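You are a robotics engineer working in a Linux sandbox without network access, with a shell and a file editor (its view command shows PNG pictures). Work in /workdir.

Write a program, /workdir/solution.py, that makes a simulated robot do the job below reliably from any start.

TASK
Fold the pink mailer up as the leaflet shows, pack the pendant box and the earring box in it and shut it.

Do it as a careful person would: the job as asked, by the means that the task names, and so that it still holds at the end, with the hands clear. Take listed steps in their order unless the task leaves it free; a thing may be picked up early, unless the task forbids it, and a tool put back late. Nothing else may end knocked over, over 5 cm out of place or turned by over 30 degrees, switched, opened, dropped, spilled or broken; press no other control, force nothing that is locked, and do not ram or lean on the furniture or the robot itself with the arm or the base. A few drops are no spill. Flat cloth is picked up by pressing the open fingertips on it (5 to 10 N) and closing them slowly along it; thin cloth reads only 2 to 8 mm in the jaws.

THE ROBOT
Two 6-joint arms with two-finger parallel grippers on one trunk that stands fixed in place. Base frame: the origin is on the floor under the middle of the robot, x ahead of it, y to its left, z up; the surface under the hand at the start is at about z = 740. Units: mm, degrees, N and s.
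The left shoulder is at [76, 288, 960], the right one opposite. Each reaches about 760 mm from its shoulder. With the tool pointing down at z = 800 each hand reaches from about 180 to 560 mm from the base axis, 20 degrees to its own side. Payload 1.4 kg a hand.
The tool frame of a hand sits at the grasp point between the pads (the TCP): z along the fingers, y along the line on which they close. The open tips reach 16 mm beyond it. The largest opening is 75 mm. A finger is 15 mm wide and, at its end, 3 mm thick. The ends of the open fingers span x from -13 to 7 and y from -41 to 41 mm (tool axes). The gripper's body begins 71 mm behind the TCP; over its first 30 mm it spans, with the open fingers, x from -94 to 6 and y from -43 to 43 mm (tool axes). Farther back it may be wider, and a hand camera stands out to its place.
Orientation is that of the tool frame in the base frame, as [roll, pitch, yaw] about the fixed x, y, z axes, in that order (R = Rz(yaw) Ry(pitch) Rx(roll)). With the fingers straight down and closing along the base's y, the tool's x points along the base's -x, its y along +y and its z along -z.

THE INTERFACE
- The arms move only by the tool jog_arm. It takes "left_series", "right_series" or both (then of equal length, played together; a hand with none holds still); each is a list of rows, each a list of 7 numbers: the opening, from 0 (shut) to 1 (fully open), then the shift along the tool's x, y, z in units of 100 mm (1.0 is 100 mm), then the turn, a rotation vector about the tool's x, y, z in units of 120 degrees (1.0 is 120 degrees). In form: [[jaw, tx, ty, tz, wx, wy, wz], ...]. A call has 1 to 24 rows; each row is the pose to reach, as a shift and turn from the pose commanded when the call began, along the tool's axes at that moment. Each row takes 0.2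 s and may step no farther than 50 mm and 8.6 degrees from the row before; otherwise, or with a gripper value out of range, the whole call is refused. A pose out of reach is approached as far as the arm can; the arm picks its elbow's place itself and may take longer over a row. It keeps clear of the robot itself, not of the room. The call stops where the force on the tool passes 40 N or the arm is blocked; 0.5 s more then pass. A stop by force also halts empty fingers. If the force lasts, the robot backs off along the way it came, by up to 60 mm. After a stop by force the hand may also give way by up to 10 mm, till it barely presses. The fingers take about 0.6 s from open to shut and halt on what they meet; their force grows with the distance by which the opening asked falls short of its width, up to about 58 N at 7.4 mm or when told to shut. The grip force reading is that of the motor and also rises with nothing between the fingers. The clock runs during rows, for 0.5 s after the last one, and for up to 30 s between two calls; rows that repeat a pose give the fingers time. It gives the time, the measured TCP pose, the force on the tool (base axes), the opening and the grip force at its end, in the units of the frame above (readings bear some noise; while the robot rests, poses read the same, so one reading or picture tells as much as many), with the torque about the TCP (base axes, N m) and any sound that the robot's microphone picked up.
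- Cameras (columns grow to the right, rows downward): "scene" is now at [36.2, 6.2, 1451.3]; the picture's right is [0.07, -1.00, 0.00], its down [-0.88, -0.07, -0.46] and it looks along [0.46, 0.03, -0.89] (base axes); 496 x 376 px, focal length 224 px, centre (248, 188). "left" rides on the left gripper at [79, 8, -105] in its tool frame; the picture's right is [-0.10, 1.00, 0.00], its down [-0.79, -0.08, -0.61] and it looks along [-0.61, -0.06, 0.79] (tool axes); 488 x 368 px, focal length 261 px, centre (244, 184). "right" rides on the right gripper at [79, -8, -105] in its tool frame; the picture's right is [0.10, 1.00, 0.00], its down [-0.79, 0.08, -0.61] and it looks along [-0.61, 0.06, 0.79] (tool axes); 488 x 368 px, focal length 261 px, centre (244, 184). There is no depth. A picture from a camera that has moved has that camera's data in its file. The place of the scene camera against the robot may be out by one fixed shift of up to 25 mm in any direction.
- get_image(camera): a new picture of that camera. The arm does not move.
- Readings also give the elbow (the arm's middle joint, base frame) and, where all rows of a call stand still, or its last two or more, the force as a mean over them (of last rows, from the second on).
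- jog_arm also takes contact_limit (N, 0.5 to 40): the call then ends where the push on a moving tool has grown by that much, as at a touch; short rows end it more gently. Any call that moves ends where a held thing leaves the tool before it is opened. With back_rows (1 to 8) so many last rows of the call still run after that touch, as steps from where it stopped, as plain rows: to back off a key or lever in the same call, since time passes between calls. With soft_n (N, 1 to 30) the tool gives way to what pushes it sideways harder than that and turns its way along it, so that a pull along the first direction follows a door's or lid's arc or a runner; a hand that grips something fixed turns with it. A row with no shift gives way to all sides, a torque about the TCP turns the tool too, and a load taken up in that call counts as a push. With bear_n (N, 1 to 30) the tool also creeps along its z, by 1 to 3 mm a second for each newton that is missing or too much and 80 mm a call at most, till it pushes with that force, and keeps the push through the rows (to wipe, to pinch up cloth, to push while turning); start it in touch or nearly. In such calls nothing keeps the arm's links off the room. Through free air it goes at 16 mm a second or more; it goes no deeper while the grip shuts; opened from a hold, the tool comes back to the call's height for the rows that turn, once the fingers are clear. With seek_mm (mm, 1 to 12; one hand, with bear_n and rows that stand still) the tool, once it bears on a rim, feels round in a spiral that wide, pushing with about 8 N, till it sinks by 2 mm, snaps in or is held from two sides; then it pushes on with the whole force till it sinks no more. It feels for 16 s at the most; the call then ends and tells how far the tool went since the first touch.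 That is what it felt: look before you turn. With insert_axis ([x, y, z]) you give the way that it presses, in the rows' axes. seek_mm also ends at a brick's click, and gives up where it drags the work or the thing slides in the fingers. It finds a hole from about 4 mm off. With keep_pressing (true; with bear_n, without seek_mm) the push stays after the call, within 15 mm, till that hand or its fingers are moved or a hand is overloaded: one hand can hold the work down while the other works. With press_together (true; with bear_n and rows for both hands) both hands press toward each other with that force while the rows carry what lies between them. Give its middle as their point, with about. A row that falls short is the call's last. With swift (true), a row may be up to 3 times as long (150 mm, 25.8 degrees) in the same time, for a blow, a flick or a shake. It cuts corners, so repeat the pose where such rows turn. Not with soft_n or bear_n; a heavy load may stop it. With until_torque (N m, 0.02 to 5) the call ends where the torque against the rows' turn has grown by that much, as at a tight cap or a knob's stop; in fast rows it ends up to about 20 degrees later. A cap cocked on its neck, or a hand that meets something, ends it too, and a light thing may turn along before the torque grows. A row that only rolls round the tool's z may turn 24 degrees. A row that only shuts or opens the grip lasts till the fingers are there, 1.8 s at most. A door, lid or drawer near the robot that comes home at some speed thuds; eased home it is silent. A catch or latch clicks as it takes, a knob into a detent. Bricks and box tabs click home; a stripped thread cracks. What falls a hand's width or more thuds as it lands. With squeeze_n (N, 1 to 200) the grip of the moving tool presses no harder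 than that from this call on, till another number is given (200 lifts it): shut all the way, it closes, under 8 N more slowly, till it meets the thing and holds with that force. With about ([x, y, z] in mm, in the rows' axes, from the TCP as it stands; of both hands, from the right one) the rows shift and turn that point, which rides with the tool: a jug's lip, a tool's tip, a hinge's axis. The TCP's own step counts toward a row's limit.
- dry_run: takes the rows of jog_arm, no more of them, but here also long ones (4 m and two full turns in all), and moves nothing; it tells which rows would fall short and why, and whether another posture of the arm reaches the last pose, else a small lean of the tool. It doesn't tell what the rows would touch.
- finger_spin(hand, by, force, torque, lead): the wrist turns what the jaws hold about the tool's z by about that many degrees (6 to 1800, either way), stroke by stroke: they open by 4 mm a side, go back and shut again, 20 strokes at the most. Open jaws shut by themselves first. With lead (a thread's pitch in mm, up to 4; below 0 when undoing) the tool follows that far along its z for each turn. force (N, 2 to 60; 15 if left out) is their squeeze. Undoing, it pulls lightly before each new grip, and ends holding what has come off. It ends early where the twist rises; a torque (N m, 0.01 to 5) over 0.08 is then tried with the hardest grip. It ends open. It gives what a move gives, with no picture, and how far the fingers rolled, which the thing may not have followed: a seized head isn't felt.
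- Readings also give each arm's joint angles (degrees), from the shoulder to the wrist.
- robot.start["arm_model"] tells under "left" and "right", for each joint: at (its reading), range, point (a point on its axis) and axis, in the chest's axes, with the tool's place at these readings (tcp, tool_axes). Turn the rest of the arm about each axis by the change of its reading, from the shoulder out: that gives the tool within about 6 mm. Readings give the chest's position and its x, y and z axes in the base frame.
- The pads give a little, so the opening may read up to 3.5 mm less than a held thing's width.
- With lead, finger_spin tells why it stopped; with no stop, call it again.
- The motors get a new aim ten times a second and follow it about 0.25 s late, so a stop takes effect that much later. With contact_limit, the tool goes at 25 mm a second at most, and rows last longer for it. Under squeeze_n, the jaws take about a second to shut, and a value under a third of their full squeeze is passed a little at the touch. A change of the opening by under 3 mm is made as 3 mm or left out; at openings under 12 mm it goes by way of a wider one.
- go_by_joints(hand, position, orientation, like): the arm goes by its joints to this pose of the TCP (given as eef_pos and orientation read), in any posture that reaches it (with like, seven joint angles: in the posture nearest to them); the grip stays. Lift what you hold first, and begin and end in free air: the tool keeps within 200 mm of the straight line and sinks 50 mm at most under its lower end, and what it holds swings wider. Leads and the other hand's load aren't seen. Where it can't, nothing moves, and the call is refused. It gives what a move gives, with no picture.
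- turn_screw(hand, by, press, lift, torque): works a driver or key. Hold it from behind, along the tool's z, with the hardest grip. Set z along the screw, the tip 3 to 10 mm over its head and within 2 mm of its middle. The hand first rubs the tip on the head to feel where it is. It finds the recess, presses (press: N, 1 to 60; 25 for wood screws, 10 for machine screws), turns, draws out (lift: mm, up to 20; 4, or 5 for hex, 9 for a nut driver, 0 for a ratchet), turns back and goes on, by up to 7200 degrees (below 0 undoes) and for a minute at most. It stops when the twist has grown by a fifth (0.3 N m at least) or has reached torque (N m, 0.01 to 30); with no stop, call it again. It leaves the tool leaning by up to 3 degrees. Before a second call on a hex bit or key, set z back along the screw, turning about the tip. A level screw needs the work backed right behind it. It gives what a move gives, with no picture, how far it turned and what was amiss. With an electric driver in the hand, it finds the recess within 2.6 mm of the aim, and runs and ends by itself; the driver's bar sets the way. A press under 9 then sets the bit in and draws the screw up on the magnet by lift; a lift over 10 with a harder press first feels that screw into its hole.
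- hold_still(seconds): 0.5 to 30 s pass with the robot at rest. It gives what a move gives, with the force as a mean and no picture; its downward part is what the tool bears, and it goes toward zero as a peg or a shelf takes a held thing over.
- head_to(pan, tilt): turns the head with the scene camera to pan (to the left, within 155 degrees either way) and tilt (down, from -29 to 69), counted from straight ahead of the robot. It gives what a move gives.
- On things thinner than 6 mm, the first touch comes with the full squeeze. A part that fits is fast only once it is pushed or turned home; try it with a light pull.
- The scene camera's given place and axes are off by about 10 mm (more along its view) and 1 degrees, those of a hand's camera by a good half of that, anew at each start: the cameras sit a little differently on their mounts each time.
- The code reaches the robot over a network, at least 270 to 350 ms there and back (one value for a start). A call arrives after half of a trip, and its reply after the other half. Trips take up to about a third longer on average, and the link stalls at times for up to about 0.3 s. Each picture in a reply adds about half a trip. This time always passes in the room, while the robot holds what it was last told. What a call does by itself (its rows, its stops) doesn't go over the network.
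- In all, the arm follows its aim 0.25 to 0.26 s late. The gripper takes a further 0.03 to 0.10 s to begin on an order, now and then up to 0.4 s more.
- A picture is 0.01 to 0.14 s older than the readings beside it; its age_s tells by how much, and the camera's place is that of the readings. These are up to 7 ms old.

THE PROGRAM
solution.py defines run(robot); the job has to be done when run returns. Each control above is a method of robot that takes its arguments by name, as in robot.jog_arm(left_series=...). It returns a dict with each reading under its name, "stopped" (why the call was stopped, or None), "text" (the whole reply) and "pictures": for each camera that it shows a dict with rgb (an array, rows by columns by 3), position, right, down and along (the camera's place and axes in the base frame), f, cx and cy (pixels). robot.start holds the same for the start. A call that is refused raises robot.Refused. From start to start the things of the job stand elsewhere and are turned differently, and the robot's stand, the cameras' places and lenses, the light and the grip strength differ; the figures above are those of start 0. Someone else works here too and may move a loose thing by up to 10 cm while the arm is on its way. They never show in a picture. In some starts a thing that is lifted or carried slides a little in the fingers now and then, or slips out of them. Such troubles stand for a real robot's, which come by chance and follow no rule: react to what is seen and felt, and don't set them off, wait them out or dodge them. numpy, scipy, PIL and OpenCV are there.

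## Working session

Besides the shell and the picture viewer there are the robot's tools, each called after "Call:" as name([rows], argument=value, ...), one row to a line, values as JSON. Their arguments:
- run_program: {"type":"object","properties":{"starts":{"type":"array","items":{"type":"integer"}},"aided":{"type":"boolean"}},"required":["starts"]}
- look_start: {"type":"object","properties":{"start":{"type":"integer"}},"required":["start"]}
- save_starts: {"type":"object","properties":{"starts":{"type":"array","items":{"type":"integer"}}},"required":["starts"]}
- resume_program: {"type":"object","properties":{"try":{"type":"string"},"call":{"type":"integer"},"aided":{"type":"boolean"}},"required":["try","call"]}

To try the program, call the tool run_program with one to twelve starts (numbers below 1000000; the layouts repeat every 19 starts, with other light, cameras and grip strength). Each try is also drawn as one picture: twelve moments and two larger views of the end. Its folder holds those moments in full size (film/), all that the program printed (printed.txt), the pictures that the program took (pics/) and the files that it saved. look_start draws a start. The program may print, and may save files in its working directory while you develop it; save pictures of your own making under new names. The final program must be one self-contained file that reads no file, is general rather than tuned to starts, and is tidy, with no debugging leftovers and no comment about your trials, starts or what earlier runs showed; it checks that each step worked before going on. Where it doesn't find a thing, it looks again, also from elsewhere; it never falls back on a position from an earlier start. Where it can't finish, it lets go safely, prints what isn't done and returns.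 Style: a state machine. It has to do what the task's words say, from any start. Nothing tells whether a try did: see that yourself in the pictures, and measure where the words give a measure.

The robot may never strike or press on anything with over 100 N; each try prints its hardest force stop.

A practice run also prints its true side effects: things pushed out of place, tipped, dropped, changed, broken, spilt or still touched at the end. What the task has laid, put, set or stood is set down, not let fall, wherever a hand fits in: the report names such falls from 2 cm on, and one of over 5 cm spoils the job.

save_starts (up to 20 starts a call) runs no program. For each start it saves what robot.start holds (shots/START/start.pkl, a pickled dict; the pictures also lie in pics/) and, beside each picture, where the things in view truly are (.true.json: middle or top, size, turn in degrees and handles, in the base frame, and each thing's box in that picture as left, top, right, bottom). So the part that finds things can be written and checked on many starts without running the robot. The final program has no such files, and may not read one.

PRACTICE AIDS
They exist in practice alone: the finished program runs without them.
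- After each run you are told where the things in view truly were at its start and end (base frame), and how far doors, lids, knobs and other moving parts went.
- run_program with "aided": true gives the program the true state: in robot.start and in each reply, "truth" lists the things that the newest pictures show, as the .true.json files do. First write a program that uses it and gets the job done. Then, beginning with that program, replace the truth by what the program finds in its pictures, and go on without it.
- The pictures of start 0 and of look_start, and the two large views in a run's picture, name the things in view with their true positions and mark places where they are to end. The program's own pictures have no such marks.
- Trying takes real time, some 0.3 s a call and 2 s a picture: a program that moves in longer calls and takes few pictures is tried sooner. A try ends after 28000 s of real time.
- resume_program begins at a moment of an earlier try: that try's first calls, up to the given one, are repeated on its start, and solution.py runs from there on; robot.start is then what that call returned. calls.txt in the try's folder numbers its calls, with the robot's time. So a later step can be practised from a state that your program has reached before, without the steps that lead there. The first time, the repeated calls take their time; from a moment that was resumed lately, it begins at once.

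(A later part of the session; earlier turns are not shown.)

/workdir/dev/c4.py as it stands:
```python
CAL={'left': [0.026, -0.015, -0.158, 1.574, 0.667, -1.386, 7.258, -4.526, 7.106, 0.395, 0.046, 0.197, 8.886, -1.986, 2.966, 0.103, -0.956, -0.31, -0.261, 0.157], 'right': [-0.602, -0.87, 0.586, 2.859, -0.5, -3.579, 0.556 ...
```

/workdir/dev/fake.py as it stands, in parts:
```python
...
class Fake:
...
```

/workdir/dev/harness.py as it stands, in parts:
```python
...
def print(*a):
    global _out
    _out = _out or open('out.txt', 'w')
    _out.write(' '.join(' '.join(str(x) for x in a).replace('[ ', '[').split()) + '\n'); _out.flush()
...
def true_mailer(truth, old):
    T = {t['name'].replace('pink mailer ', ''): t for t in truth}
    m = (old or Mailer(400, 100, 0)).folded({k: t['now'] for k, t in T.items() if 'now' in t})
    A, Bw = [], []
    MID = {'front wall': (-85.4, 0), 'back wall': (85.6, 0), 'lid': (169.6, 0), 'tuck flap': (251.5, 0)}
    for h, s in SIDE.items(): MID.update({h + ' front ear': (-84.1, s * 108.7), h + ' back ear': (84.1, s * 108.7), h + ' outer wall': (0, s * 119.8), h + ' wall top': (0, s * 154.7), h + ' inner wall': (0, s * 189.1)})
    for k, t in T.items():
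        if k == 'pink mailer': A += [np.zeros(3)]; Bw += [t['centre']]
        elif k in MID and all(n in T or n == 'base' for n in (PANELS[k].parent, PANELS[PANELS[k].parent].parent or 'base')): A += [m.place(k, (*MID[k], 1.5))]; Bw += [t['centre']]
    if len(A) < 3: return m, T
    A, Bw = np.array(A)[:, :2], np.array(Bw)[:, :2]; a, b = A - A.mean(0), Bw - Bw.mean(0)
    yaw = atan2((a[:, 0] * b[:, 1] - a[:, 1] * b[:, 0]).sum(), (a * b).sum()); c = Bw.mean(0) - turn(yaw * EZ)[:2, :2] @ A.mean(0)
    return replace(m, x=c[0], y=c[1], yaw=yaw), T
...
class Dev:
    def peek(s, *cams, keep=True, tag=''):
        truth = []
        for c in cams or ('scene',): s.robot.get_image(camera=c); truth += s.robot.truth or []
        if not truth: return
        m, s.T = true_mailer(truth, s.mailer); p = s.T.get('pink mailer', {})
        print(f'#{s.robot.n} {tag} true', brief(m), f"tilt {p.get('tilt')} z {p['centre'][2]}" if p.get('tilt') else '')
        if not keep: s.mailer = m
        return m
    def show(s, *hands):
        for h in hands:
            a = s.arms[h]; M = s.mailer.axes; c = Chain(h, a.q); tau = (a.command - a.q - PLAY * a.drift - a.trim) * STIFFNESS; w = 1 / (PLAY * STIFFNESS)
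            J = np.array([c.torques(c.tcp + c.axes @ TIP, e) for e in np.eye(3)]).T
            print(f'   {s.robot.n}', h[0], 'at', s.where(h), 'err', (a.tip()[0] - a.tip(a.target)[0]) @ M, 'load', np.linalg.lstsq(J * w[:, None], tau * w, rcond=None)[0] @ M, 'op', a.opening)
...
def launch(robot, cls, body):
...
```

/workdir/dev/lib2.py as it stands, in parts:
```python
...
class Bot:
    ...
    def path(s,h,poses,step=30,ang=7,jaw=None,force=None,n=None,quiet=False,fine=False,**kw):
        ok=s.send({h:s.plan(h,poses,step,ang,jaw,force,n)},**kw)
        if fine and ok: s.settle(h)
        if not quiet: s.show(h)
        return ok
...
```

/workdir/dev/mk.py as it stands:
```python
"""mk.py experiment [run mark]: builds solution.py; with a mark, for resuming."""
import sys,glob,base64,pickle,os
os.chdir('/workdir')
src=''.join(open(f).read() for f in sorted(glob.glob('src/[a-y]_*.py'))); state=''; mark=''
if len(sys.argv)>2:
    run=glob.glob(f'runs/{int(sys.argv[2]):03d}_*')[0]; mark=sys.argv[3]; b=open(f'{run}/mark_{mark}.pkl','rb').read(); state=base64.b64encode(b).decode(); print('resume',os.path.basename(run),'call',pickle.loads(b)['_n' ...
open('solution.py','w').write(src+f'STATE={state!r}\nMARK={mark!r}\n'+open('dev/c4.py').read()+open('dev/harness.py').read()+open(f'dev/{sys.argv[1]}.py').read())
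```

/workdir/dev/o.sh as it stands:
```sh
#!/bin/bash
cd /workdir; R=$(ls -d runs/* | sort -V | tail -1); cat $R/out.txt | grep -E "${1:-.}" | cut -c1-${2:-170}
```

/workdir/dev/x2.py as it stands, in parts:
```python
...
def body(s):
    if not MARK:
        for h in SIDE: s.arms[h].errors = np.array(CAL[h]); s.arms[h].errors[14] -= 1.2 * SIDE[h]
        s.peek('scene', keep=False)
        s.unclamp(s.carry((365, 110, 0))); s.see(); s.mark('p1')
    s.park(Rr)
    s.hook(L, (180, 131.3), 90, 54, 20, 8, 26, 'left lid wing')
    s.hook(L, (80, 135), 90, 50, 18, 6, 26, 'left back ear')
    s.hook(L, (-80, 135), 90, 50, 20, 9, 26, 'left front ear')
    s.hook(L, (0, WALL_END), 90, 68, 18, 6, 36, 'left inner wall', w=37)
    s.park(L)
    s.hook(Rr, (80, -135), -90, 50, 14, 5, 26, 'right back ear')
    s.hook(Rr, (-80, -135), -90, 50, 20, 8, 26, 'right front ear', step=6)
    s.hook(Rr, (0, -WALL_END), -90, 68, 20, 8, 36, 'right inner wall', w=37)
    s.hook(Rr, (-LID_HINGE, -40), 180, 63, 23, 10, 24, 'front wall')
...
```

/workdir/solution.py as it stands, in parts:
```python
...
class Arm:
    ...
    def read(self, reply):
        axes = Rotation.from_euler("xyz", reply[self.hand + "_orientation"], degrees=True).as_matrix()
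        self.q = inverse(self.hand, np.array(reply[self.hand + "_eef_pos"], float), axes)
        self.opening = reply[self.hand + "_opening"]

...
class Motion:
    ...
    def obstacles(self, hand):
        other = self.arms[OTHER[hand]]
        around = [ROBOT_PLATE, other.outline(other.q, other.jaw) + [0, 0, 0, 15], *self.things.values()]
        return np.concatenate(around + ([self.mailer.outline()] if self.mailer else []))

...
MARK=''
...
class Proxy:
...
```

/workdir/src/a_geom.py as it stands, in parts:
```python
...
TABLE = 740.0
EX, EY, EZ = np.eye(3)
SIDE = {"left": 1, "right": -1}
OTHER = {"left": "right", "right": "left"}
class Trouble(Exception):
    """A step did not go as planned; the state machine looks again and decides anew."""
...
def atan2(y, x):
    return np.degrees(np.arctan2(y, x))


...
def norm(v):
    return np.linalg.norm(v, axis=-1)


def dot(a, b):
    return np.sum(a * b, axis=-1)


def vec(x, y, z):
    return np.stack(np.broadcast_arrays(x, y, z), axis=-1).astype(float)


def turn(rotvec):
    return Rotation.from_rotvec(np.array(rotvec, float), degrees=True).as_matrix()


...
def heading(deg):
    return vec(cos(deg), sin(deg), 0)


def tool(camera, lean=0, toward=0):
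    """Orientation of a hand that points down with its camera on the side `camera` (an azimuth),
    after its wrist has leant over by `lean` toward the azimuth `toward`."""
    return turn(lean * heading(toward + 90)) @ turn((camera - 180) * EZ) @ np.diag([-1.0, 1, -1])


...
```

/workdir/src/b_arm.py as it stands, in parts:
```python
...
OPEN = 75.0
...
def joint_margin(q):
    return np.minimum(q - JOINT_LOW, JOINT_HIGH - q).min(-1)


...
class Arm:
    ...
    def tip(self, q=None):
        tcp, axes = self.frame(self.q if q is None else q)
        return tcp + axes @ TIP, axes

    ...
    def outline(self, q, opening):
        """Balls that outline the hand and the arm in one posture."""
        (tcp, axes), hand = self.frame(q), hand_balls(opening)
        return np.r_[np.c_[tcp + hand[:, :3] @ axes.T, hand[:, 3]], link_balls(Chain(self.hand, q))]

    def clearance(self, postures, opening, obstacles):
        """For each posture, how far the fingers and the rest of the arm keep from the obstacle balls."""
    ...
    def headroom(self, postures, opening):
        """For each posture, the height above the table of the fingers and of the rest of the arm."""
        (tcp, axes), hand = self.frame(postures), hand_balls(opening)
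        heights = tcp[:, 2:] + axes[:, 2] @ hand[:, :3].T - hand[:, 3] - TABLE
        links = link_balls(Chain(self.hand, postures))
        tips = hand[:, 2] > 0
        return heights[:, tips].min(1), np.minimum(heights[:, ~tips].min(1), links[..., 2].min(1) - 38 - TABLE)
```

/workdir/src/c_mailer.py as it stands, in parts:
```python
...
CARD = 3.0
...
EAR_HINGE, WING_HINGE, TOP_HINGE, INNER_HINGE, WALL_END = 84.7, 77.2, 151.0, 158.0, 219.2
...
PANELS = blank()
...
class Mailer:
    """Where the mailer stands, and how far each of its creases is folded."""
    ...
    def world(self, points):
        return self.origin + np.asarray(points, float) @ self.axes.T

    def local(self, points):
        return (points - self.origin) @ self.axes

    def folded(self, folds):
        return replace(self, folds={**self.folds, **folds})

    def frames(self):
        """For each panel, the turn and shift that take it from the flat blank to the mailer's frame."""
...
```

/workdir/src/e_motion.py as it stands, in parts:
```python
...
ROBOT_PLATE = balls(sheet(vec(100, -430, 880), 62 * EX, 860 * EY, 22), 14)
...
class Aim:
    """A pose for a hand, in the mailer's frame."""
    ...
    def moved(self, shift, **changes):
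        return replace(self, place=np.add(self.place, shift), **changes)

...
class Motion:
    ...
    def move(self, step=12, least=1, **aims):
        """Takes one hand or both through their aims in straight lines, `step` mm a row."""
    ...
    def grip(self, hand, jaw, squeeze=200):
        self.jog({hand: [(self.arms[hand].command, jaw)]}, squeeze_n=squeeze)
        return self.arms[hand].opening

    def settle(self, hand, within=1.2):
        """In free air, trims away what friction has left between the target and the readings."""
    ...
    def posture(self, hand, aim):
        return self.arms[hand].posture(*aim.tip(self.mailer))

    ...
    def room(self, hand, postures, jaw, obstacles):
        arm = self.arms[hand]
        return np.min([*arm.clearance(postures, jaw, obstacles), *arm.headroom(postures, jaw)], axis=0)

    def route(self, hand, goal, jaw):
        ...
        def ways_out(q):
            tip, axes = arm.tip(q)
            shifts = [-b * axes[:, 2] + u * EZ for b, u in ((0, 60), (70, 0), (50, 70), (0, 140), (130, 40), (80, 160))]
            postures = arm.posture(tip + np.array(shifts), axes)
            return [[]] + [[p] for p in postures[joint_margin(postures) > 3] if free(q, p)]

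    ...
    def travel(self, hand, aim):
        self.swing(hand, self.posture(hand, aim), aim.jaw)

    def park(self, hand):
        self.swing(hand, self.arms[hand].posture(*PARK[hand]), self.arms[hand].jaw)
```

View /workdir/runs/024_start4/film.png

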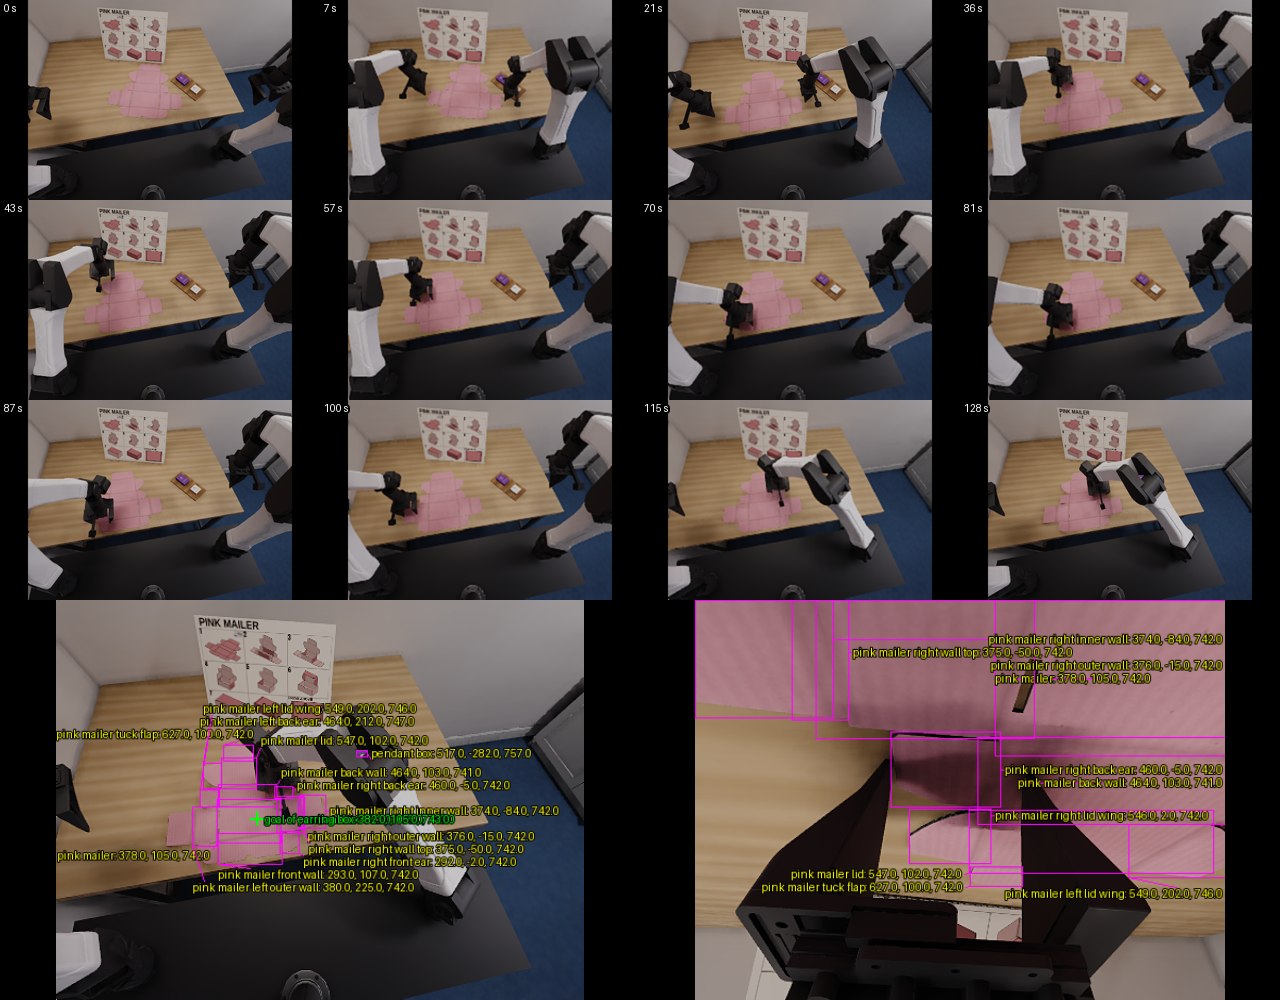

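```bash
cd /workdir; cat > src/f_strokes.py <<'EOF'
# ---------------------------------------------------------------- planning strokes

LEANS = [(0, 0)] + list(itertools.product((12, 24, 36, 46, 55), range(0, 360, 30)))
POSES = np.array([tool(camera, *lean) for camera in range(0, 360, 15) for lean in LEANS])
LEVEL_POSES = np.array([tool(camera, lean, camera) for camera in range(0, 360, 15) for lean in range(-30, 40, 10)])
ELASTIC = 13.0       # a crease springs back fully from this angle
CREASE_MOMENT = .8   # N mm for each mm of a crease that yields


def corner(axes, way):
    """The point of the shut fingertips that leads when they move that way."""
    lead = np.clip(np.einsum("...i,...ij->...j", way, axes) / .15, -1, 1)
    return vec(1.75 + 6.25 * lead[..., 0], 2 * lead[..., 1], 0)


def lacking(have, need):
    """Cost of having less room than is wanted."""
    return 10 * (np.maximum(need - have, 0) / need) ** 2 + 20 * np.maximum(-have, 0) / need


@dataclass
class Mark:
    """One moment of a stroke: how the mailer stands, where the fingertip is and how it pushes."""
    mailer: Mailer
    place: np.ndarray
    way: np.ndarray
    force: float = 0.0


class Strokes(Motion):
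    """Chooses how to hold a hand so that only its fingertips touch the card, and does the basic strokes."""

    def postures(self, hand, places, axes, points=(0, 0, 0)):
        tips = places - np.einsum("...ij,...j->...i", axes, np.asarray(points, float))
        return self.arms[hand].posture(self.mailer.world(tips), self.mailer.axes @ axes)

    def cost(self, hand, postures, jaw, card, untouched=None, others=None):
        """How cramped each posture is, among the card, the other things and the balls `others`."""
        arm = self.arms[hand]
        cost = lacking(joint_margin(postures), 16) + lacking(arm.headroom(postures, jaw)[1], 20)
        cost += lacking(np.min(arm.clearance(postures, jaw, np.concatenate([ROBOT_PLATE, *self.things.values()])), 0), 30)
        cost += lacking(arm.clearance(postures, jaw, card)[1], 18)
        if untouched is not None and len(untouched):
            cost += lacking(arm.clearance(postures, jaw, untouched)[0], 8)
        if others is not None:
            cost += lacking(np.min(arm.clearance(postures, jaw, others), 0) - 25, 40)
        return cost

    def standing(self, mailer, but=()):
        """The card that stands clear of the table."""
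        card = mailer.outline([name for name in PANELS if name not in but])
        return card[card[:, 2] > TABLE + 2 * CARD]

    def best(self, hand, options, touched=(), others=None, bias=0):
        """Of several lists of aims, the one that leaves the most room."""
        costs = np.zeros(len(options)) + bias
        for aims in zip(*options):
            postures = self.postures(hand, *(np.array([getattr(a, k) for a in aims]) for k in ("place", "axes", "point")))
            able = joint_margin(postures) > 3
            costs[~able] = np.inf
            if able.any():
                costs[able] += self.cost(hand, postures[able], aims[0].jaw, self.mailer.outline(),
                                         self.standing(self.mailer, touched), others)
        if costs.min() > 150:
            raise Trouble(f"the {hand} hand has no room for its stroke")
        self.note(hand, costs.min(), options[costs.argmin()])
        return options[costs.argmin()]

    def plan(self, hand, marks, touched, others=None, poses=POSES):
        """Aims with which the shut fingers push the touched panels through the marks."""
        arm, steps = self.arms[hand], []
        for mark in marks:
            points = corner(poses, mark.way)
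            able = joint_margin(self.postures(hand, mark.place, poses, points)) > 4
            axes, points, back = poses[able], points[able], np.full(able.sum(), 40.0)
            pushed = mark.mailer.outline(touched)
            for _ in range(7):
                postures = self.postures(hand, mark.place - back[:, None] * mark.way, axes, points)
                back = np.clip(back - arm.clearance(postures, 0, pushed)[0], 0, 40)
            postures = self.postures(hand, mark.place - back[:, None] * mark.way, axes, points)
            cost = self.cost(hand, postures, 0, mark.mailer.outline(), self.standing(mark.mailer, touched), others)
            cost += (back / 8) ** 2 + 1e3 * (joint_margin(postures) < 3)
            steps.append((cost, postures, axes, points, back))
        if min(len(step[0]) for step in steps) == 0:
            raise Trouble(f"the {hand} hand cannot reach the {touched[0]}")
        total, links = steps[0][0], []
        for before, after in zip(steps, steps[1:]):
            change = after[1][:, None] - before[1]
            ways = total + dot(change, change) / 500
            links.append(ways.argmin(1))
            total = ways.min(1) + after[0]
        if total.min() > 150:
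            raise Trouble(f"the {hand} hand has no room at the {touched[0]}")
        chosen = [total.argmin()]
        for link in links[::-1]:
            chosen.insert(0, link[chosen[0]])
        aims = [Aim(mark.place - back[k] * mark.way, axes[k], 0, mark.force * mark.way, points[k])
                for mark, (_, _, axes, points, back), k in zip(marks, steps, chosen)]
        self.note(hand, np.array([s[0][k] for s, k in zip(steps, chosen)]), aims, [s[4][k] for s, k in zip(steps, chosen)])
        return aims

    def swept(self, hand, aims):
        return np.concatenate([self.arms[hand].outline(self.posture(hand, aim), aim.jaw) for aim in aims])

    def arc(self, name, point, angles, length, panel=None):
        """Marks for pushing from outside on a point of the flat blank while the crease `name` folds."""
        marks, panel = [], panel or name
        for angle in angles:
            mailer = self.mailer.folded({name: angle})
            axes, shift = mailer.frames()[panel]
            radius = (vec(*point, 0) - PANELS[name].hinge) @ PANELS[name].outward
            bent = np.clip((angle - self.mailer.folds[name]) / ELASTIC, 0, 1)
            marks.append(Mark(mailer, shift + axes @ vec(*point, 0), axes[:, 2], bent * CREASE_MOMENT * length / radius))
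        return marks

    # -- holding the card down

    def hold(self, hand, places, card, others, force=20):
        """Presses the card down with both open fingertips, clear of the given card and of the other arm."""
        options = [[Aim(vec(*place, CARD), axes, 70, point=corner(axes, -EZ) * EX)]
                   for place in places for axes in LEVEL_POSES]
        postures = np.array([self.posture(hand, aim) for aim, in options])
        bias = self.cost(hand, postures, 70, card, card)
        aim, = self.best(hand, options, others=others, bias=bias)
        self.travel(hand, aim.moved(25 * EZ))
        self.move(**{hand: [aim.moved(3 * EZ)]})
        self.settle(hand, 2)
        self.move(least=2, **{hand: [replace(aim, force=-f * EZ) for f in (3, force / 2, force)]})
        return aim

    def let_go(self, hand, aim):
        self.move(least=2, **{hand: [replace(aim, force=-3 * EZ), aim.moved(25 * EZ)]})

    # -- lifting a flat panel by its edge

    def hook(self, hand, edges, azimuth, angle=28, press=20, squeeze=8):
        """One fingertip pins the card behind a crease while the other draws the panel's edge up."""
        out, axis, half = heading(azimuth), heading(azimuth + 90), 36.5

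        def aim(edge, axes, swing=0, height=0, width=half, force=0, share=1, jaw=None):
            way = np.sign(axes[:, 1] @ out)
            pin = corner(axes, -EZ) * EX - way * width * EY
            point = pin + way * width * (1 - share) * EY
            axes = turn(-swing * axis) @ axes
            place = vec(*edge, CARD + height) + (3 - 2 * half) * out + axes @ (point - pin)
            return Aim(place, axes, 2 * width if jaw is None else jaw, -force * EZ, point)

        starts = [(edge, turn(2.4 * axis) @ turn(tilt * out) @ tool(azimuth + side), abs(tilt))
                  for edge in edges for tilt in range(-30, 31, 10) for side in (90, -90)]
        options = [[aim(edge, axes), aim(edge, axes, angle)] for edge, axes, _ in starts]
        chosen = self.best(hand, options, list(PANELS)[5:] + ["front wall"], bias=[(t / 15) ** 2 for *_, t in starts])
        start = next(s[:2] for s, option in zip(starts, options) if option is chosen)
        self.travel(hand, aim(*start, height=30))
        self.move(**{hand: [aim(*start, height=4)]})
        self.settle(hand)
        self.move(least=2, **{hand: [aim(*start, force=f, share=s) for f, s in ((3, 0), (press / 2, .3), (press, .55))]})
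        width = min(half, (self.grip(hand, 0, squeeze) or 70) / 2)
        self.move(step=24, **{hand: [aim(*start, swing, 0, width, press, 1, 0) for swing in (0, angle)]})
        self.look_held(hand)
        self.grip(hand, OPEN)
        self.move(**{hand: [aim(*start, .6 * angle, 0, OPEN / 2), aim(*start, .5 * angle, 45, OPEN / 2)]})

    # -- carrying the blank

    def carry(self, x, y, yaw):
        """Clamps the blank between both hands by the ends of its side walls and slides it over the table."""
        start, goal = self.mailer, Mailer(x, y, yaw, self.mailer.folds)
        aims = {}
        for hand, s in SIDE.items():
            options = []
            for tilt in range(0, 45, 5):
                axes = turn(-tilt * EY) @ tool(180, 11, 90 * s)
                aim = Aim(vec(0, s * (WALL_END + 1.5), 0), axes, point=(7.5 * min(1, tilt / 10), 0, 0))
                options.append([aim, self.carried(aim, goal)])
            aims[hand] = self.best(hand, options, PANELS, bias=np.arange(len(options)) * .3)[0]
            self.travel(hand, aims[hand].moved((0, 10 * s, 30)))

        def both(make):
            return {hand: make(aims[hand], s) for hand, s in SIDE.items()}

        self.move(step=6, **both(lambda a, s: [a.moved(10 * s * EY, force=-3 * EZ)]))
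        self.move(step=3, least=4, **both(lambda a, s: [replace(a, force=(0, -s * f, -z)) for f, z in ((1.5, 3), (4, 4))]))
        poses = [Mailer(*p) for p in np.linspace([start.x, start.y, start.yaw], [x, y, yaw], 7)[1:]]
        self.move(step=8, **both(lambda a, s: [self.carried(replace(a, force=(0, -3 * s, -4)), m) for m in poses]))
        self.mailer = goal
        self.move(step=8, least=2, **both(lambda a, s: [a, a.moved((0, 14 * s, 6)), a.moved((0, 20 * s, 50))]))

    def carried(self, aim, goal):
        """Where an aim that rides with the mailer comes to when the mailer goes to `goal`."""
        spin = self.mailer.axes.T @ goal.axes
        return replace(aim, place=self.mailer.local(goal.world(aim.place)), axes=spin @ aim.axes, force=spin @ aim.force)


EOF
cat >> dev/harness.py <<'EOF'
def describe(R):
    lean = np.degrees(np.arccos(np.clip(-R[2, 2], -1, 1))); toward = atan2(-R[1, 2], -R[0, 2]) % 360
    x = turn(-lean * heading(toward + 90)) @ R[:, 0]
    return f'c{atan2(x[1], x[0]) % 360:.0f} l{lean:.0f} t{toward:.0f}'
class Dev2(Dev):
    def note(s, hand, cost, aims, back=()):
        print('  plan', hand[0], 'cost', np.round(cost, 1), [describe(a.axes) for a in aims], 'jm', np.round([joint_margin(s.posture(hand, a)) for a in aims]).astype(int), *(['back', np.round(back).astype(int)] if len(back) else [aims[0].place]))
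    def look_held(s, h): s.show(h); s.peek(h, tag='held')
    def see(s, expect={}, cams=('scene',), tag=''):
        s.mailer = s.mailer.folded(expect); s.peek(*cams, keep=False, tag=tag)
    def begin(s):
        for h in SIDE: s.arms[h].errors = np.array(CAL[h]); s.arms[h].errors[14] -= 1.2 * SIDE[h]
        s.peek('scene', keep=False)
FAKE = False
L, Rr = 'left', 'right'
EOF
cat > dev/x3.py <<'EOF'
class X(Strokes, Dev2):
    def lift_lid(s, h):
        k = SIDE[h]
        rows = [(0, 141, 0), (0, 121, 0), (8, 113, 1), (20, 103, 1), (40, 88, 1), (60, 75, 1), (80, 65, 1), (100, 62, 1)]
        options = []
        for lean, t in itertools.product((46, 50, 54), (80, 90, 100, 110)):
            R = tool(180, lean, k * t); aims = []
            for a, Y, f in rows:
                m = s.mailer.folded({'back wall': a}); n = m.frames()['lid'][0][:, 2]
                aims.append(Aim(m.place('lid', (178, k * Y, 0)) + (0 if a else 1) * EZ, R, 0, f * (1.1 * n - .5 * k * EY) - (0 if a else 1.5) * EZ, corner(R, n if a else -EZ)))
            options.append(aims)
        aims = s.best(h, options, PANELS)
        card = np.concatenate([s.standing(s.mailer.folded({'back wall': a})) for a in (60, 105)])
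        hold = s.hold(OTHER[h], [(x, y) for x in (-15, 0) for y in (-45, -20, 0)], card, s.swept(h, aims[1::2]))
        s.travel(h, aims[0].moved((0, 5 * k, 25), force=(0, 0, 0))); s.move(**{h: [aims[0].moved(4 * EZ, force=(0, 0, 0))]}); s.settle(h, 2)
        s.move(step=4, **{h: aims[:2]}); s.show(h); s.peek(h)
        s.move(step=5, **{h: aims[2:5]}); s.show(h); s.peek(h, 'scene')
        s.move(step=8, **{h: aims[5:]}); s.show(h); s.peek(h, 'scene')
        back = [replace(a, force=(0, 0, 0)) for a in aims[-2:-5:-1]]; back[-1] = replace(aims[-4], force=(0, 0, 0), place=s.mailer.folded({'back wall': 32}).place('lid', (178, k * 88, 0)))
        s.move(**{h: back + [back[-1].moved(k * 60 * EY)]})
        s.let_go(OTHER[h], hold)
    def overfold(s, h, name, marks, touched, places):
        aims = s.plan(h, marks, touched)
        card = np.concatenate([s.standing(m.mailer) for m in marks])
        return aims, card
    def push(s, h, marks, aims, rest):
        first = aims[0].moved(-14 * marks[0].way, force=(0, 0, 0))
        s.travel(h, first); s.settle(h, 2.5)
        s.move(step=7, **{h: aims}); s.show(h); s.settle(h, 2); s.show(h); s.peek(h, 'scene', tag='held')
        s.move(step=14, **{h: [replace(a, force=(0, 0, 0)) for a in aims[-2:rest:-1]] + [aims[rest].moved(-8 * marks[rest].way, force=(0, 0, 0))]})
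def body(s):
    if not MARK:
        s.begin(); s.carry(305, 240, 0); s.see(); s.mark('p1')
    if MARK in ('', 'p1'):
        s.park(Rr)
        s.hook(L, [(180, 131.3)], 90); s.see({'left lid wing': 11}, (L, 'scene')); s.mark('wing')
    if MARK in ('', 'p1', 'wing'):
        s.park(L); s.lift_lid(L); s.park(L); s.see({'back wall': 52, 'left lid wing': 15}); s.mark('b1')
    if MARK in ('', 'p1', 'wing', 'b1'):
        b = s.mailer.folds['back wall']
        marks = s.arc('back wall', (135, 45), np.linspace(b, 160, 7), 169, 'lid'); touched = ['lid', 'back wall', 'left lid wing', 'left back ear']
        aims, card = s.overfold(L, 'back wall', marks, touched, None)
        hold = s.hold(Rr, [(0, -y) for y in (175, 185)], card, s.swept(L, aims))
        s.push(L, marks, aims, 1); s.park(L); s.let_go(Rr, hold); s.park(Rr); s.see({'back wall': 87}); s.mark('b2')
def run(robot): launch(robot, X, body)
EOF
python3 dev/mk.py x3; time python3 dev/fake.py 4; cat /tmp/out.txt | cut -c1-260
```

```text
FAILED ne 621, in standing
    card = mailer.outline([name for name in PANELS if name not in but])
  File "solution.py", line 384, in outline
    return balls(self.world(np.concatenate(points)), CARD / 2)
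                            ~~~~~~~~~~~~~~^^^^^^^^
ValueError: need at least one array to concatenate

fake end 0 calls 0 s
#1 true 423.8 -24.9 -14.7
ecent call last): File "solution.py", line 831, in launch try: body(job) ~~~~^^^^^ File "solution.py", line 882, in body s.begin(); s.carry(305, 240, 0); s.see(); s.mark('p1') ~~~~~~~^^^^^^^^^^^^^ File "solution.py", line 745, in carry aims[hand] = self.best(h
real	0m0.539s
user	0m0.568s
sys	0m0.072s
```

```bash
cd /workdir; sed -i 's/card = mailer.outline(\[name for name in PANELS if name not in but\])/card = mailer.outline([name for name in PANELS if name not in but] + ["base"])/' src/f_strokes.py; python3 dev/mk.py x3; time python3 dev/fake.py 4; cat /tmp/out.txt | cut -c1-300
```

```text
FAILED ^^^^
  File "solution.py", line 557, in swing
    for q in self.route(hand, goal, max(jaw, arm.jaw)):
             ~~~~~~~~~~^^^^^^^^^^^^^^^^^^^^^^^^^^^^^^^
  File "solution.py", line 549, in route
    raise Trouble(f"the {hand} hand finds no free way")
sol.Trouble: the right hand finds no free way

fake end 28 calls 81 s
#1 true 423.8 -24.9 -14.7
plan l cost 0.2 ['c180 l11 t90', 'c195 l11 t105'] jm [37 52] [ 0. 220.7 0. ]
plan r cost 0.4 ['c180 l11 t270', 'c195 l11 t285'] jm [55 63] [ 0. -220.7 0. ]
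== mark p1 call 9 t=24
plan l cost 0.1 ['c180 l2 t90', 'c180 l26 t270'] jm [39 36] [180. 61.3 3. ]
15 l at [181.7 92.9 18.1] err [-0. 0. 0.] load [ 0.8 1.7 -18.3] op 0.0
== mark wing call 20 t=40
plan l cost 3.7 ['c180 l46 t110', 'c180 l46 t110', 'c180 l46 t110', 'c180 l46 t110', 'c180 l46 t110', 'c180 l46 t110', 'c180 l46 t110', 'c180 l46 t110'] jm [35 40 41 40 39 39 39 40] [178. 141. 1.]
plan r cost 17.1 ['c0 l0 t180'] jm [12] [-15. -45. 3.]
28 l at [185.5 120.3 4.3] err [0. -0. -0.] load [0.1 0. -1.7] op 0.0
30 l at [157.8 90.2 80.7] err [-0. -0. -0.] load [-0.9 -0.6 1. ] op 0.0
33 l at [41.6 62.6 126. ] err [0. 0. 0.] load [-1.2 -0.5 -0.2] op 0.0
== mark b1 call 39 t=81
plan l cost [19. 8.3 0.1 0.2 0. 0. 0. ] ['c225 l55 t90', 'c195 l36 t60', 'c180 l36 t60', 'c180 l36 t60', 'c180 l36 t60', 'c180 l36 t60', 'c180 l36 t60'] jm [21 11 15 19 24 29 35] back [23 2 0 0 0 0 0]
plan r cost 1.7 ['c135 l20 t315'] jm [27] [ 0. -185. 3.]
Traceback (most recent call last): File "solution.py", line 831, in launch try: body(job) ~~~~^^^^^ File "solution.py", line 892, in body hold = s.hold(Rr, [(0, -y) for y in (175, 185)], card, s.swept(L, aims)) File "solution.py", line 695, in hold self.travel(hand, aim.moved(25 * EZ)) ~~~~~~~~~~~^^
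real	0m5.703s
user	0m4.890s
sys	0m1.015s
```

```bash
cd /workdir; cat > dev/dbg.py <<'EOF'
"""runs the fake, then leaves the job as J and its module's names in globals"""
import sys,os,types
sys.path.insert(0,'/workdir/dev')
from fake import Fake
def run_fake(n=4):
    os.chdir('/tmp'); f=Fake(n); m=types.ModuleType('sol'); sys.modules['sol']=m
    exec(compile(open('/workdir/solution.py').read(),'solution.py','exec'),m.__dict__); f.resumed=bool(m.STATE); m.FAKE=True
    keep=[]; old=m.Proxy.__init__
    def init(s,*a): old(s,*a); keep.append(s)
    m.Proxy.__init__=init; m.run(f); return keep[0].job,{k:v for k,v in m.__dict__.items() if k not in('print','__name__')}
EOF
cat > /tmp/t.py <<'EOF'
import sys; sys.path.insert(0,'/workdir/dev')
from dbg import *
J,g=run_fake(); globals().update(g)
a=J.arms['right']; ob=J.obstacles('right'); aim=Aim(vec(0,-185,28),tool(135,20,315),70)
goal=J.posture('right',aim); print(a.target,goal,J.room('right',np.array([a.target,goal]),70,ob))
for c in (210,240,270):
  for l in (10,20,30,40):
    q=J.posture('right',Aim(vec(-15,-45,3),tool(c,l,c),70))[None]
    print(c,l,q,a.headroom(q,70)[1],a.clearance(q,70,ROBOT_PLATE)[1])
EOF
python3 /tmp/t.py 2>&1 | tail -14
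```

```text
[  71.    70.7   36.6   69.1   89.5 -106. ] [43.  45.8 92.5 39.8 69.5 90.8] [ 8.  21.9]
210 10 [[66.1 85.  12.8 70.5 95.3 38.8]] [21.4] [11.9]
210 20 [[ 68.2  63.8  56.   40.3 101.6  39.7]] [19.2] [17.6]
210 30 [[ 70.4  56.1  73.8  22.5 108.3  39.9]] [16.5] [3.3]
210 40 [[ 72.8  51.8  86.9   5.8 115.3  39. ]] [13.4] [-24.7]
240 10 [[66.6 82.6 17.7 66.1 90.5  9.6]] [21.4] [34.1]
240 20 [[66.9 61.4 61.3 33.7 91.7  9.9]] [19.2] [26.4]
240 30 [[67.4 52.8 81.4 12.1 93.  10. ]] [16.5] [19.3]
240 40 [[67.8 48.1 96.4 -8.1 94.3  9.8]] [13.4] [4.]
270 10 [[ 67.1  83.1  16.6  67.5  85.5 -19.5]] [21.4] [44.4]
270 20 [[ 65.6  62.4  59.1  36.4  81.1 -19.7]] [19.2] [47.]
270 30 [[ 64.1  54.2  78.3  16.3  76.6 -19.3]] [16.5] [43.9]
270 40 [[ 62.4  49.7  92.6  -2.8  71.9 -18.1]] [13.4] [43.3]
```

```bash
cd /workdir; sed -i 's/tips = hand\[:, 2\] > 0/tips = hand[:, 2] > -40/' src/b_arm.py; cat > /tmp/t.py <<'EOF'
import sys; sys.path.insert(0,'/workdir/dev')
from dbg import *
J,g=run_fake(); globals().update(g)
a=J.arms['right']; o=J.arms['left']
for nm,ob in (('plate',ROBOT_PLATE),('other',o.outline(o.q,o.jaw)+[0,0,0,15]),('m',J.mailer.outline())):
    print(nm,a.clearance(a.target[None],70,ob))
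print(a.headroom(a.target[None],70), o.tip()[0], a.tip()[0])
EOF
python3 /tmp/t.py 2>&1 | tail -4
```

```text
plate (array([8.]), array([20.2]))
other (array([90.]), array([101.9]))
m (array([25.]), array([58.8]))
(array([28.]), array([48.])) [300. 400. 960.] [288.2 194.9 768. ]
```

```bash
cd /workdir; python3 - <<'EOF'
import re
p='src/e_motion.py'; s=open(p).read()
s=s.replace("""((0, 60), (70, 0), (50, 70), (0, 140), (130, 40), (80, 160))]
""","""((0, 60), (70, 0), (50, 70), (0, 140), (130, 40), (80, 160))]
            shifts += [50 * heading(way) + 100 * EZ for way in (0, 90, 180, 270)]
""")
open(p,'w').write(s)
p='dev/x3.py'; s=open(p).read()
s=s.replace("for x in (-15, 0) for y in (-45, -20, 0)","for x in (-40, -25) for y in (-45, -20, 0)").replace("(100, 62, 1)]","(92, 62, 1)]").replace("(60, 105)","(60, 98)").replace("'back wall': 52","'back wall': 48")
open(p,'w').write(s)
EOF
python3 dev/mk.py x3; time python3 dev/fake.py 4; cat /tmp/out.txt | cut -c1-300
```

```text
FAILED ^^^^^
  File "solution.py", line 558, in swing
    for q in self.route(hand, goal, max(jaw, arm.jaw)):
             ~~~~~~~~~~^^^^^^^^^^^^^^^^^^^^^^^^^^^^^^^
  File "solution.py", line 550, in route
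    raise Trouble(f"the {hand} hand finds no free way")
sol.Trouble: the left hand finds no free way

fake end 37 calls 111 s
#1 true 423.8 -24.9 -14.7
plan l cost 0.0 ['c180 l11 t90', 'c195 l11 t105'] jm [37 52] [ 0. 220.7 0. ]
plan r cost 0.2 ['c180 l11 t270', 'c195 l11 t285'] jm [55 63] [ 0. -220.7 0. ]
== mark p1 call 9 t=24
plan l cost 0.0 ['c180 l2 t90', 'c180 l26 t270'] jm [39 36] [180. 61.3 3. ]
15 l at [181.7 92.9 18.1] err [-0. 0. 0.] load [ 0.8 1.7 -18.3] op 0.0
== mark wing call 20 t=40
plan l cost 0.0 ['c180 l46 t100', 'c180 l46 t100', 'c180 l46 t100', 'c180 l46 t100', 'c180 l46 t100', 'c180 l46 t100', 'c180 l46 t100', 'c180 l46 t100'] jm [18 23 24 23 24 26 28 29] [178. 141. 1.]
plan r cost 11.3 ['c270 l20 t270'] jm [39] [-40. -45. 3.]
28 l at [184.7 119.9 3.3] err [0. 0. -0.] load [0.1 0. -1.7] op 0.0
30 l at [157.9 89.8 79.6] err [-0. -0. -0.] load [-0.8 -0.6 1. ] op 0.0
33 l at [59.1 62.7 126.2] err [-0. -0. -0.] load [-1.3 -0.5 -0. ] op 0.0
== mark b1 call 39 t=79
plan l cost [26.8 11.6 0.2 0.3 0. 0. 0. ] ['c225 l55 t90', 'c210 l55 t90', 'c180 l36 t60', 'c180 l36 t60', 'c180 l36 t60', 'c180 l36 t60', 'c180 l36 t60'] jm [21 21 14 18 23 29 35] back [23 10 0 0 0 0 0]
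plan r cost 0.0 ['c135 l30 t315'] jm [31] [ 0. -185. 3.]
47 l at [-17.8 43. 30.5] err [0. -0. -0.] load [-0.6 0. -1.8] op 0.0
47 l at [-17.8 43. 30.5] err [0. -0. -0.] load [-0.6 0. -1.8] op 0.0
Traceback (most recent call last): File "solution.py", line 832, in launch try: body(job) ~~~~^^^^^ File "solution.py", line 894, in body s.push(L, marks, aims, 1); s.park(L); s.let_go(Rr, hold); s.park(Rr); s.see({'back wall': 87}); s.mark('b2') ~~~~~~^^^ File "solution.py", line 569, in park self.
real	0m5.445s
user	0m4.610s
sys	0m1.035s
```

```bash
cd /workdir; python3 - <<'EOF'
p='src/f_strokes.py'; s=open(p).read()
s=s.replace('''    def arc(self, name, point, angles, length, panel=None):
        """Marks for pushing from outside on a point of the flat blank while the crease `name` folds."""
        marks, panel = [], panel or name
        for angle in angles:''','''    def arc(self, name, points, angles, length, panel=None):
        """Marks for pushing from outside on points of the flat blank while the crease `name` folds."""
        marks, panel = [], panel or name
        for point, angle in zip(np.linspace(points[0], points[-1], len(angles)), angles):''')
open(p,'w').write(s)
p='dev/x3.py'; s=open(p).read()
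s=s.replace("s.arc('back wall', (135, 45),","s.arc('back wall', [(175, 68), (135, 40)],").replace("s.push(L, marks, aims, 1); s.park(L)","s.push(L, marks, aims, 1); s.mailer = s.mailer.folded({'back wall': 87}); s.park(L)")
open(p,'w').write(s)
EOF
python3 dev/mk.py x3; time python3 dev/fake.py 4; cat /tmp/out.txt | cut -c1-300 | tail -7
```

```text
fake end 41 calls 129 s
33 l at [59.1 62.7 126.2] err [-0. -0. -0.] load [-1.3 -0.5 -0. ] op 0.0
== mark b1 call 39 t=79
plan l cost [5.7 2.7 0.8 0.1 0. 0. 0. ] ['c210 l46 t90', 'c210 l46 t90', 'c195 l24 t60', 'c195 l36 t60', 'c195 l36 t60', 'c195 l36 t60', 'c195 l36 t60'] jm [15 18 19 15 22 29 36] back [18 10 0 0 0 0 0]
plan r cost 0.0 ['c135 l30 t315'] jm [31] [ 0. -185. 3.]
47 l at [-22.5 38.1 32.2] err [0. 0. -0.] load [-0.6 0. -1.7] op 0.0
47 l at [-22.5 38.1 32.2] err [0. 0. -0.] load [-0.6 0. -1.7] op 0.0
== mark b2 call 55 t=129
real	0m5.593s
user	0m4.684s
sys	0m1.100s
```

Call:
run_program(starts=[4], aided=true)

```text
start 4: the program ran to its end; ended at 30 s after 10 calls; force stops 0; side effects: none; picture: runs/025_start4/film.png
truly, at the start (base frame, mm): pink mailer middle [424.0, -25.0, 741.0], turned -105.0 degrees; pendant box middle [517.0, -282.0, 757.0], turned -56.0 degrees; pink mailer inside top [428.0, -26.0, 743.0], turned -105.0 degrees; earring box middle [430.0, -341.0, 757.0], turned -56.0 degrees; pink mailer left inner wall middle [472.0, 158.0, 741.0], turned to 0.0 degrees (shut 90.0, open 0.0); pink mailer left front ear middle [370.0, 101.0, 741.0], turned to -0.0 degrees (shut 90.0, open 0.0); pink mailer left wall top middle [463.0, 125.0, 741.0], turned to 0.0 degrees (shut 90.0, open 0.0); pink mailer left outer wall middle [454.0, 91.0, 741.0], turned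 to -0.0 degrees (shut 90.0, open 0.0); order board middle [476.0, -310.0, 744.0], turned -56.0 degrees; pink mailer right inner wall middle [376.0, -208.0, 741.0], turned to 0.0 degrees (shut 90.0, open 0.0); pink mailer right wall top middle [384.0, -175.0, 741.0], turned to 0.0 degrees (shut 90.0, open 0.0); pink mailer front wall middle [341.0, -3.0, 741.0], turned to 0.0 degrees (shut 90.0, open 0.0)
truly, at the end (base frame, mm): pink mailer middle [472.0, 181.0, 742.0], turned -131.0 degrees; pendant box middle [517.0, -282.0, 757.0], turned -56.0 degrees; pink mailer inside top [475.0, 178.0, 743.0], turned -131.0 degrees; earring box middle [430.0, -341.0, 757.0], turned -56.0 degrees; pink mailer left front ear middle [480.0, 318.0, 742.0], turned to 0.0 degrees (shut 90.0, open 0.0); pink mailer front wall middle [407.0, 237.0, 742.0], turned to 0.0 degrees (shut 90.0, open 0.0); order board middle [476.0, -310.0, 744.0], turned -56.0 degrees; pink mailer left outer wall middle [550.0, 271.0, 742.0], turned to 0.0 degrees (shut 90.0, open 0.0); pink mailer left wall top middle [573.0, 297.0, 742.0], turned to -0.0 degrees (shut 90.0, open 0.0); pink mailer right front ear middle [337.0, 154.0, 742.0], turned to 0.0 degrees (shut 90.0, open 0.0); pink mailer left inner wall middle [596.0, 323.0, 742.0], turned to -0.0 degrees (shut 90.0, open 0.0); pink mailer right outer wall middle [393.0, 90.0, 742.0], turned to 0.0 degrees (shut 90.0, open 0.0); pink mailer left back ear middle [606.0, 207.0, 742.0], turned to 0.1 degrees (shut 90.0, open 0.0); pink mailer right wall top middle [370.0, 64.0, 742.0], turned to -0.0 degrees (shut 90.0, open 0.0); pink mailer back wall middle [536.0, 124.0, 742.0], turned to -0.0 degrees (shut 90.0, open 0.0)
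truly, parts that move: pink mailer left inner wall turns from 90 (shut) to 0 (open) degrees: 0 at the start, 0 to 0 on the way, -0 at the end; pink mailer left front ear turns from 90 (shut) to 0 (open) degrees: -0 at the start, -0 to -0 on the way, 0 at the end; pink mailer left wall top turns from 90 (shut) to 0 (open) degrees: 0 at the start, 0 to 0 on the way, -0 at the end; pink mailer left outer wall turns from 90 (shut) to 0 (open) degrees: -0 at the start, -0 to -0 on the way, 0 at the end; pink mailer right inner wall turns from 90 (shut) to 0 (open) degrees: 0 at the start, 0 to 0 on the way, -0 at the end; pink mailer right wall top turns from 90 (shut) to 0 (open) degrees: 0 at the start, 0 to 0 on the way, -0 at the end; pink mailer front wall turns from 90 (shut) to 0 (open) degrees: 0 at the start, 0 to 0 on the way, 0 at the end; pink mailer left back ear turns from 90 (shut) to 0 (open) degrees: 0 at the start, 0 to 0.1 on the way, 0.1 at the end
FAILED  line 722, in hook
    chosen = self.best(hand, options, list(PANELS)[5:] + ["front wall"], bias=[(t / 15) ** 2 for *_, t in starts])
  File "solution.py", line 636, in best
    raise Trouble(f"the {hand} hand has no room for its stroke")
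<run_path>.Trouble: the left hand has no room for its stroke
```

```bash
cd /workdir; dev/o.sh . 220
```

```text
#1 true 423.8 -24.9 -14.7
plan l cost 0.0 ['c180 l11 t90', 'c195 l11 t105'] jm [37 52] [ 0. 220.7 0. ]
plan r cost 0.2 ['c180 l11 t270', 'c195 l11 t285'] jm [55 63] [ 0. -220.7 0. ]
#9 true 471.5 180.6 -41.1
== mark p1 call 9 t=25
Traceback (most recent call last): File "solution.py", line 832, in launch try: body(job) ~~~~^^^^^ File "solution.py", line 886, in body s.hook(L, [(180, 131.3)], 90); s.see({'left lid wing': 11}, (L, 'scene')); s.mark(
```

View /workdir/runs/025_start4/film.png

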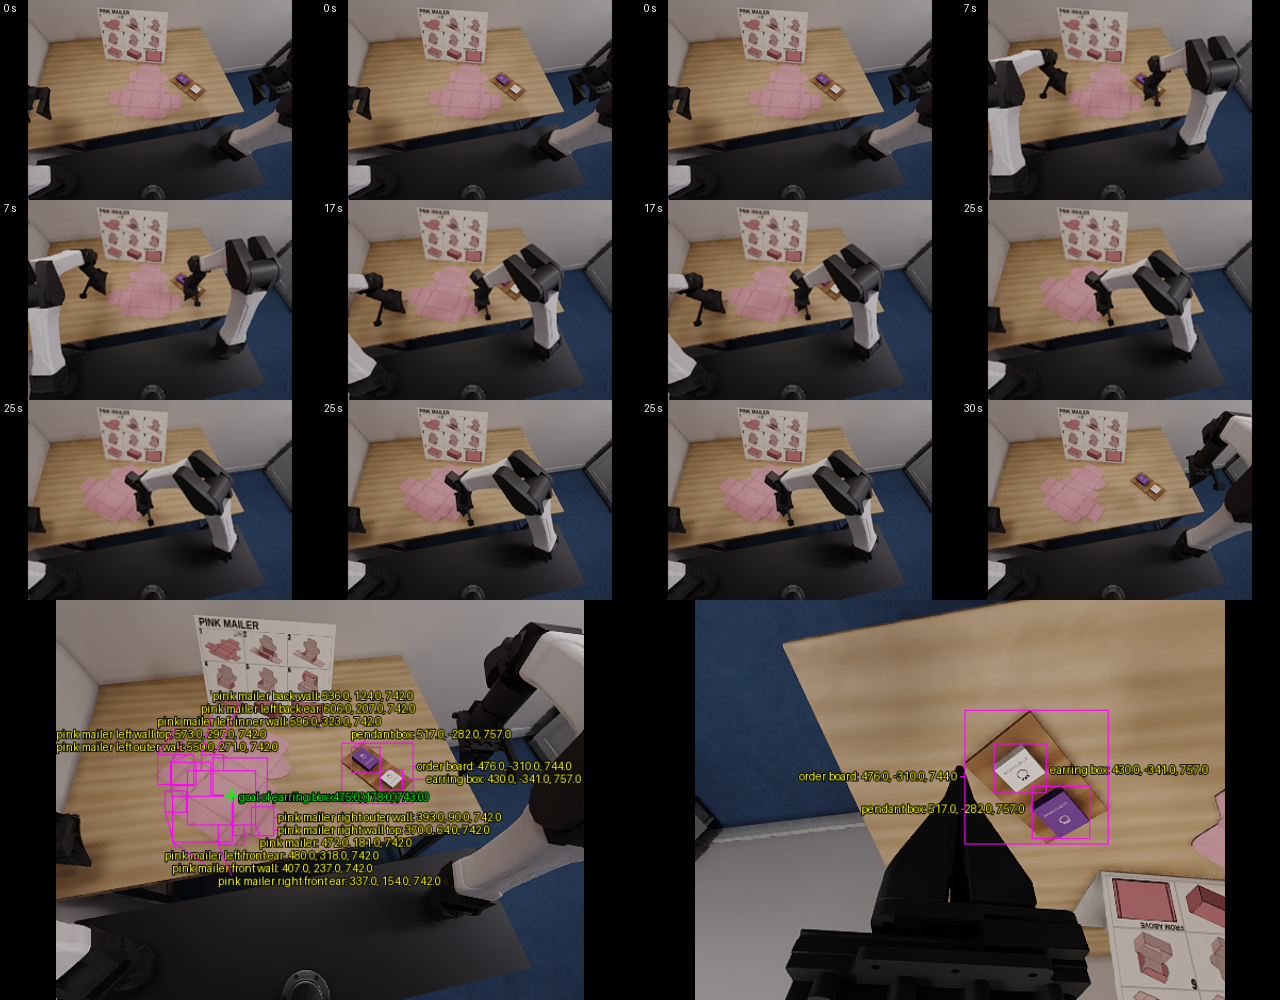

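```bash
cd /workdir; python3 - <<'EOF'
p='src/f_strokes.py'; s=open(p).read()
a=s.index('    def carry(self'); b=s.index('    def carried(self')
s=s[:a]+'''    def carry(self, x, y, yaw, spot, clamp=5, press=3):
        """Clamps the blank between both hands, by an edge on either side, and slides it over the table."""
        start, goal = self.mailer, Mailer(x, y, yaw, self.mailer.folds)
        aims = {}
        for hand, s in SIDE.items():
            options = []
            for tilt in range(0, 45, 5):
                axes = turn(-tilt * EY) @ tool(180, 11, 90 * s)
                aim = Aim(vec(spot[0], s * (spot[1] + 1.5), 0), axes, point=(7.5 * min(1, tilt / 10), 0, 0))
                options.append([aim, self.carried(aim, goal)])
            aims[hand] = self.best(hand, options, PANELS, bias=np.arange(len(options)) * .3)[0]
            self.travel(hand, aims[hand].moved((0, 12 * s, 30)))

        def both(make):
            return {hand: make(aims[hand], s) for hand, s in SIDE.items()}

        def along(aim, s):
            poses = np.linspace([start.x, start.y, start.yaw], [x, y, yaw], 9)[1:]
            path = [self.carried(replace(aim, force=(0, -s * clamp, -press)), Mailer(*pose)) for pose in poses]
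            way = path[-1].place - aim.place
            return [replace(a, force=a.force + .9 * press * way / max(norm(way), 20)) for a in path]

        self.move(step=6, **both(lambda a, s: [a.moved(12 * s * EY, force=-press * EZ)]))
        self.move(step=3, least=4, **both(lambda a, s: [replace(a, force=(0, -s * f, -press)) for f in (3, clamp + 1)]))
        self.show(*SIDE)
        self.move(step=8, **both(along))
        self.mailer = goal
        self.show(*SIDE)
        self.move(step=8, least=3, **both(lambda a, s: [a.moved(12 * s * EY, force=-EZ), a.moved((0, 24 * s, 8)),
                                                        a.moved((0, 28 * s, 50))]))

'''+s[b:]
open(p,'w').write(s)
p='dev/x3.py'; s=open(p).read()
s=s.replace("s.carry(305, 240, 0)","s.carry(305, 240, 0, (78, 135))")
open(p,'w').write(s)
EOF
python3 dev/mk.py x3; time python3 dev/fake.py 4; cat /tmp/out.txt | cut -c1-300 | head -7
```

```text
fake end 41 calls 132 s
#1 true 423.8 -24.9 -14.7
plan l cost 0.6 ['c179 l15 t132', 'c194 l15 t146'] jm [26 60] [78. 136.5 0. ]
plan r cost 0.0 ['c180 l11 t270', 'c195 l11 t285'] jm [53 35] [ 78. -136.5 0. ]
5 l at [85.3 136.5 1.3] err [0. 0. 0.] load [0.1 -6.7 -3. ] op 0.0
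5 r at [ 77.9 -136.6 -0. ] err [-0. -0. 0.] load [0. 6.8 -3.2] op 0.0
7 l at [85.3 136.5 1.3] err [0. -0. -0.] load [-1.3 -2.9 -3.1] op 0.0
7 r at [ 77.9 -136.6 -0. ] err [-0. -0. -0.] load [-0.8 8.6 -3.2] op 0.0
real	0m5.247s
user	0m4.332s
sys	0m1.067s
```

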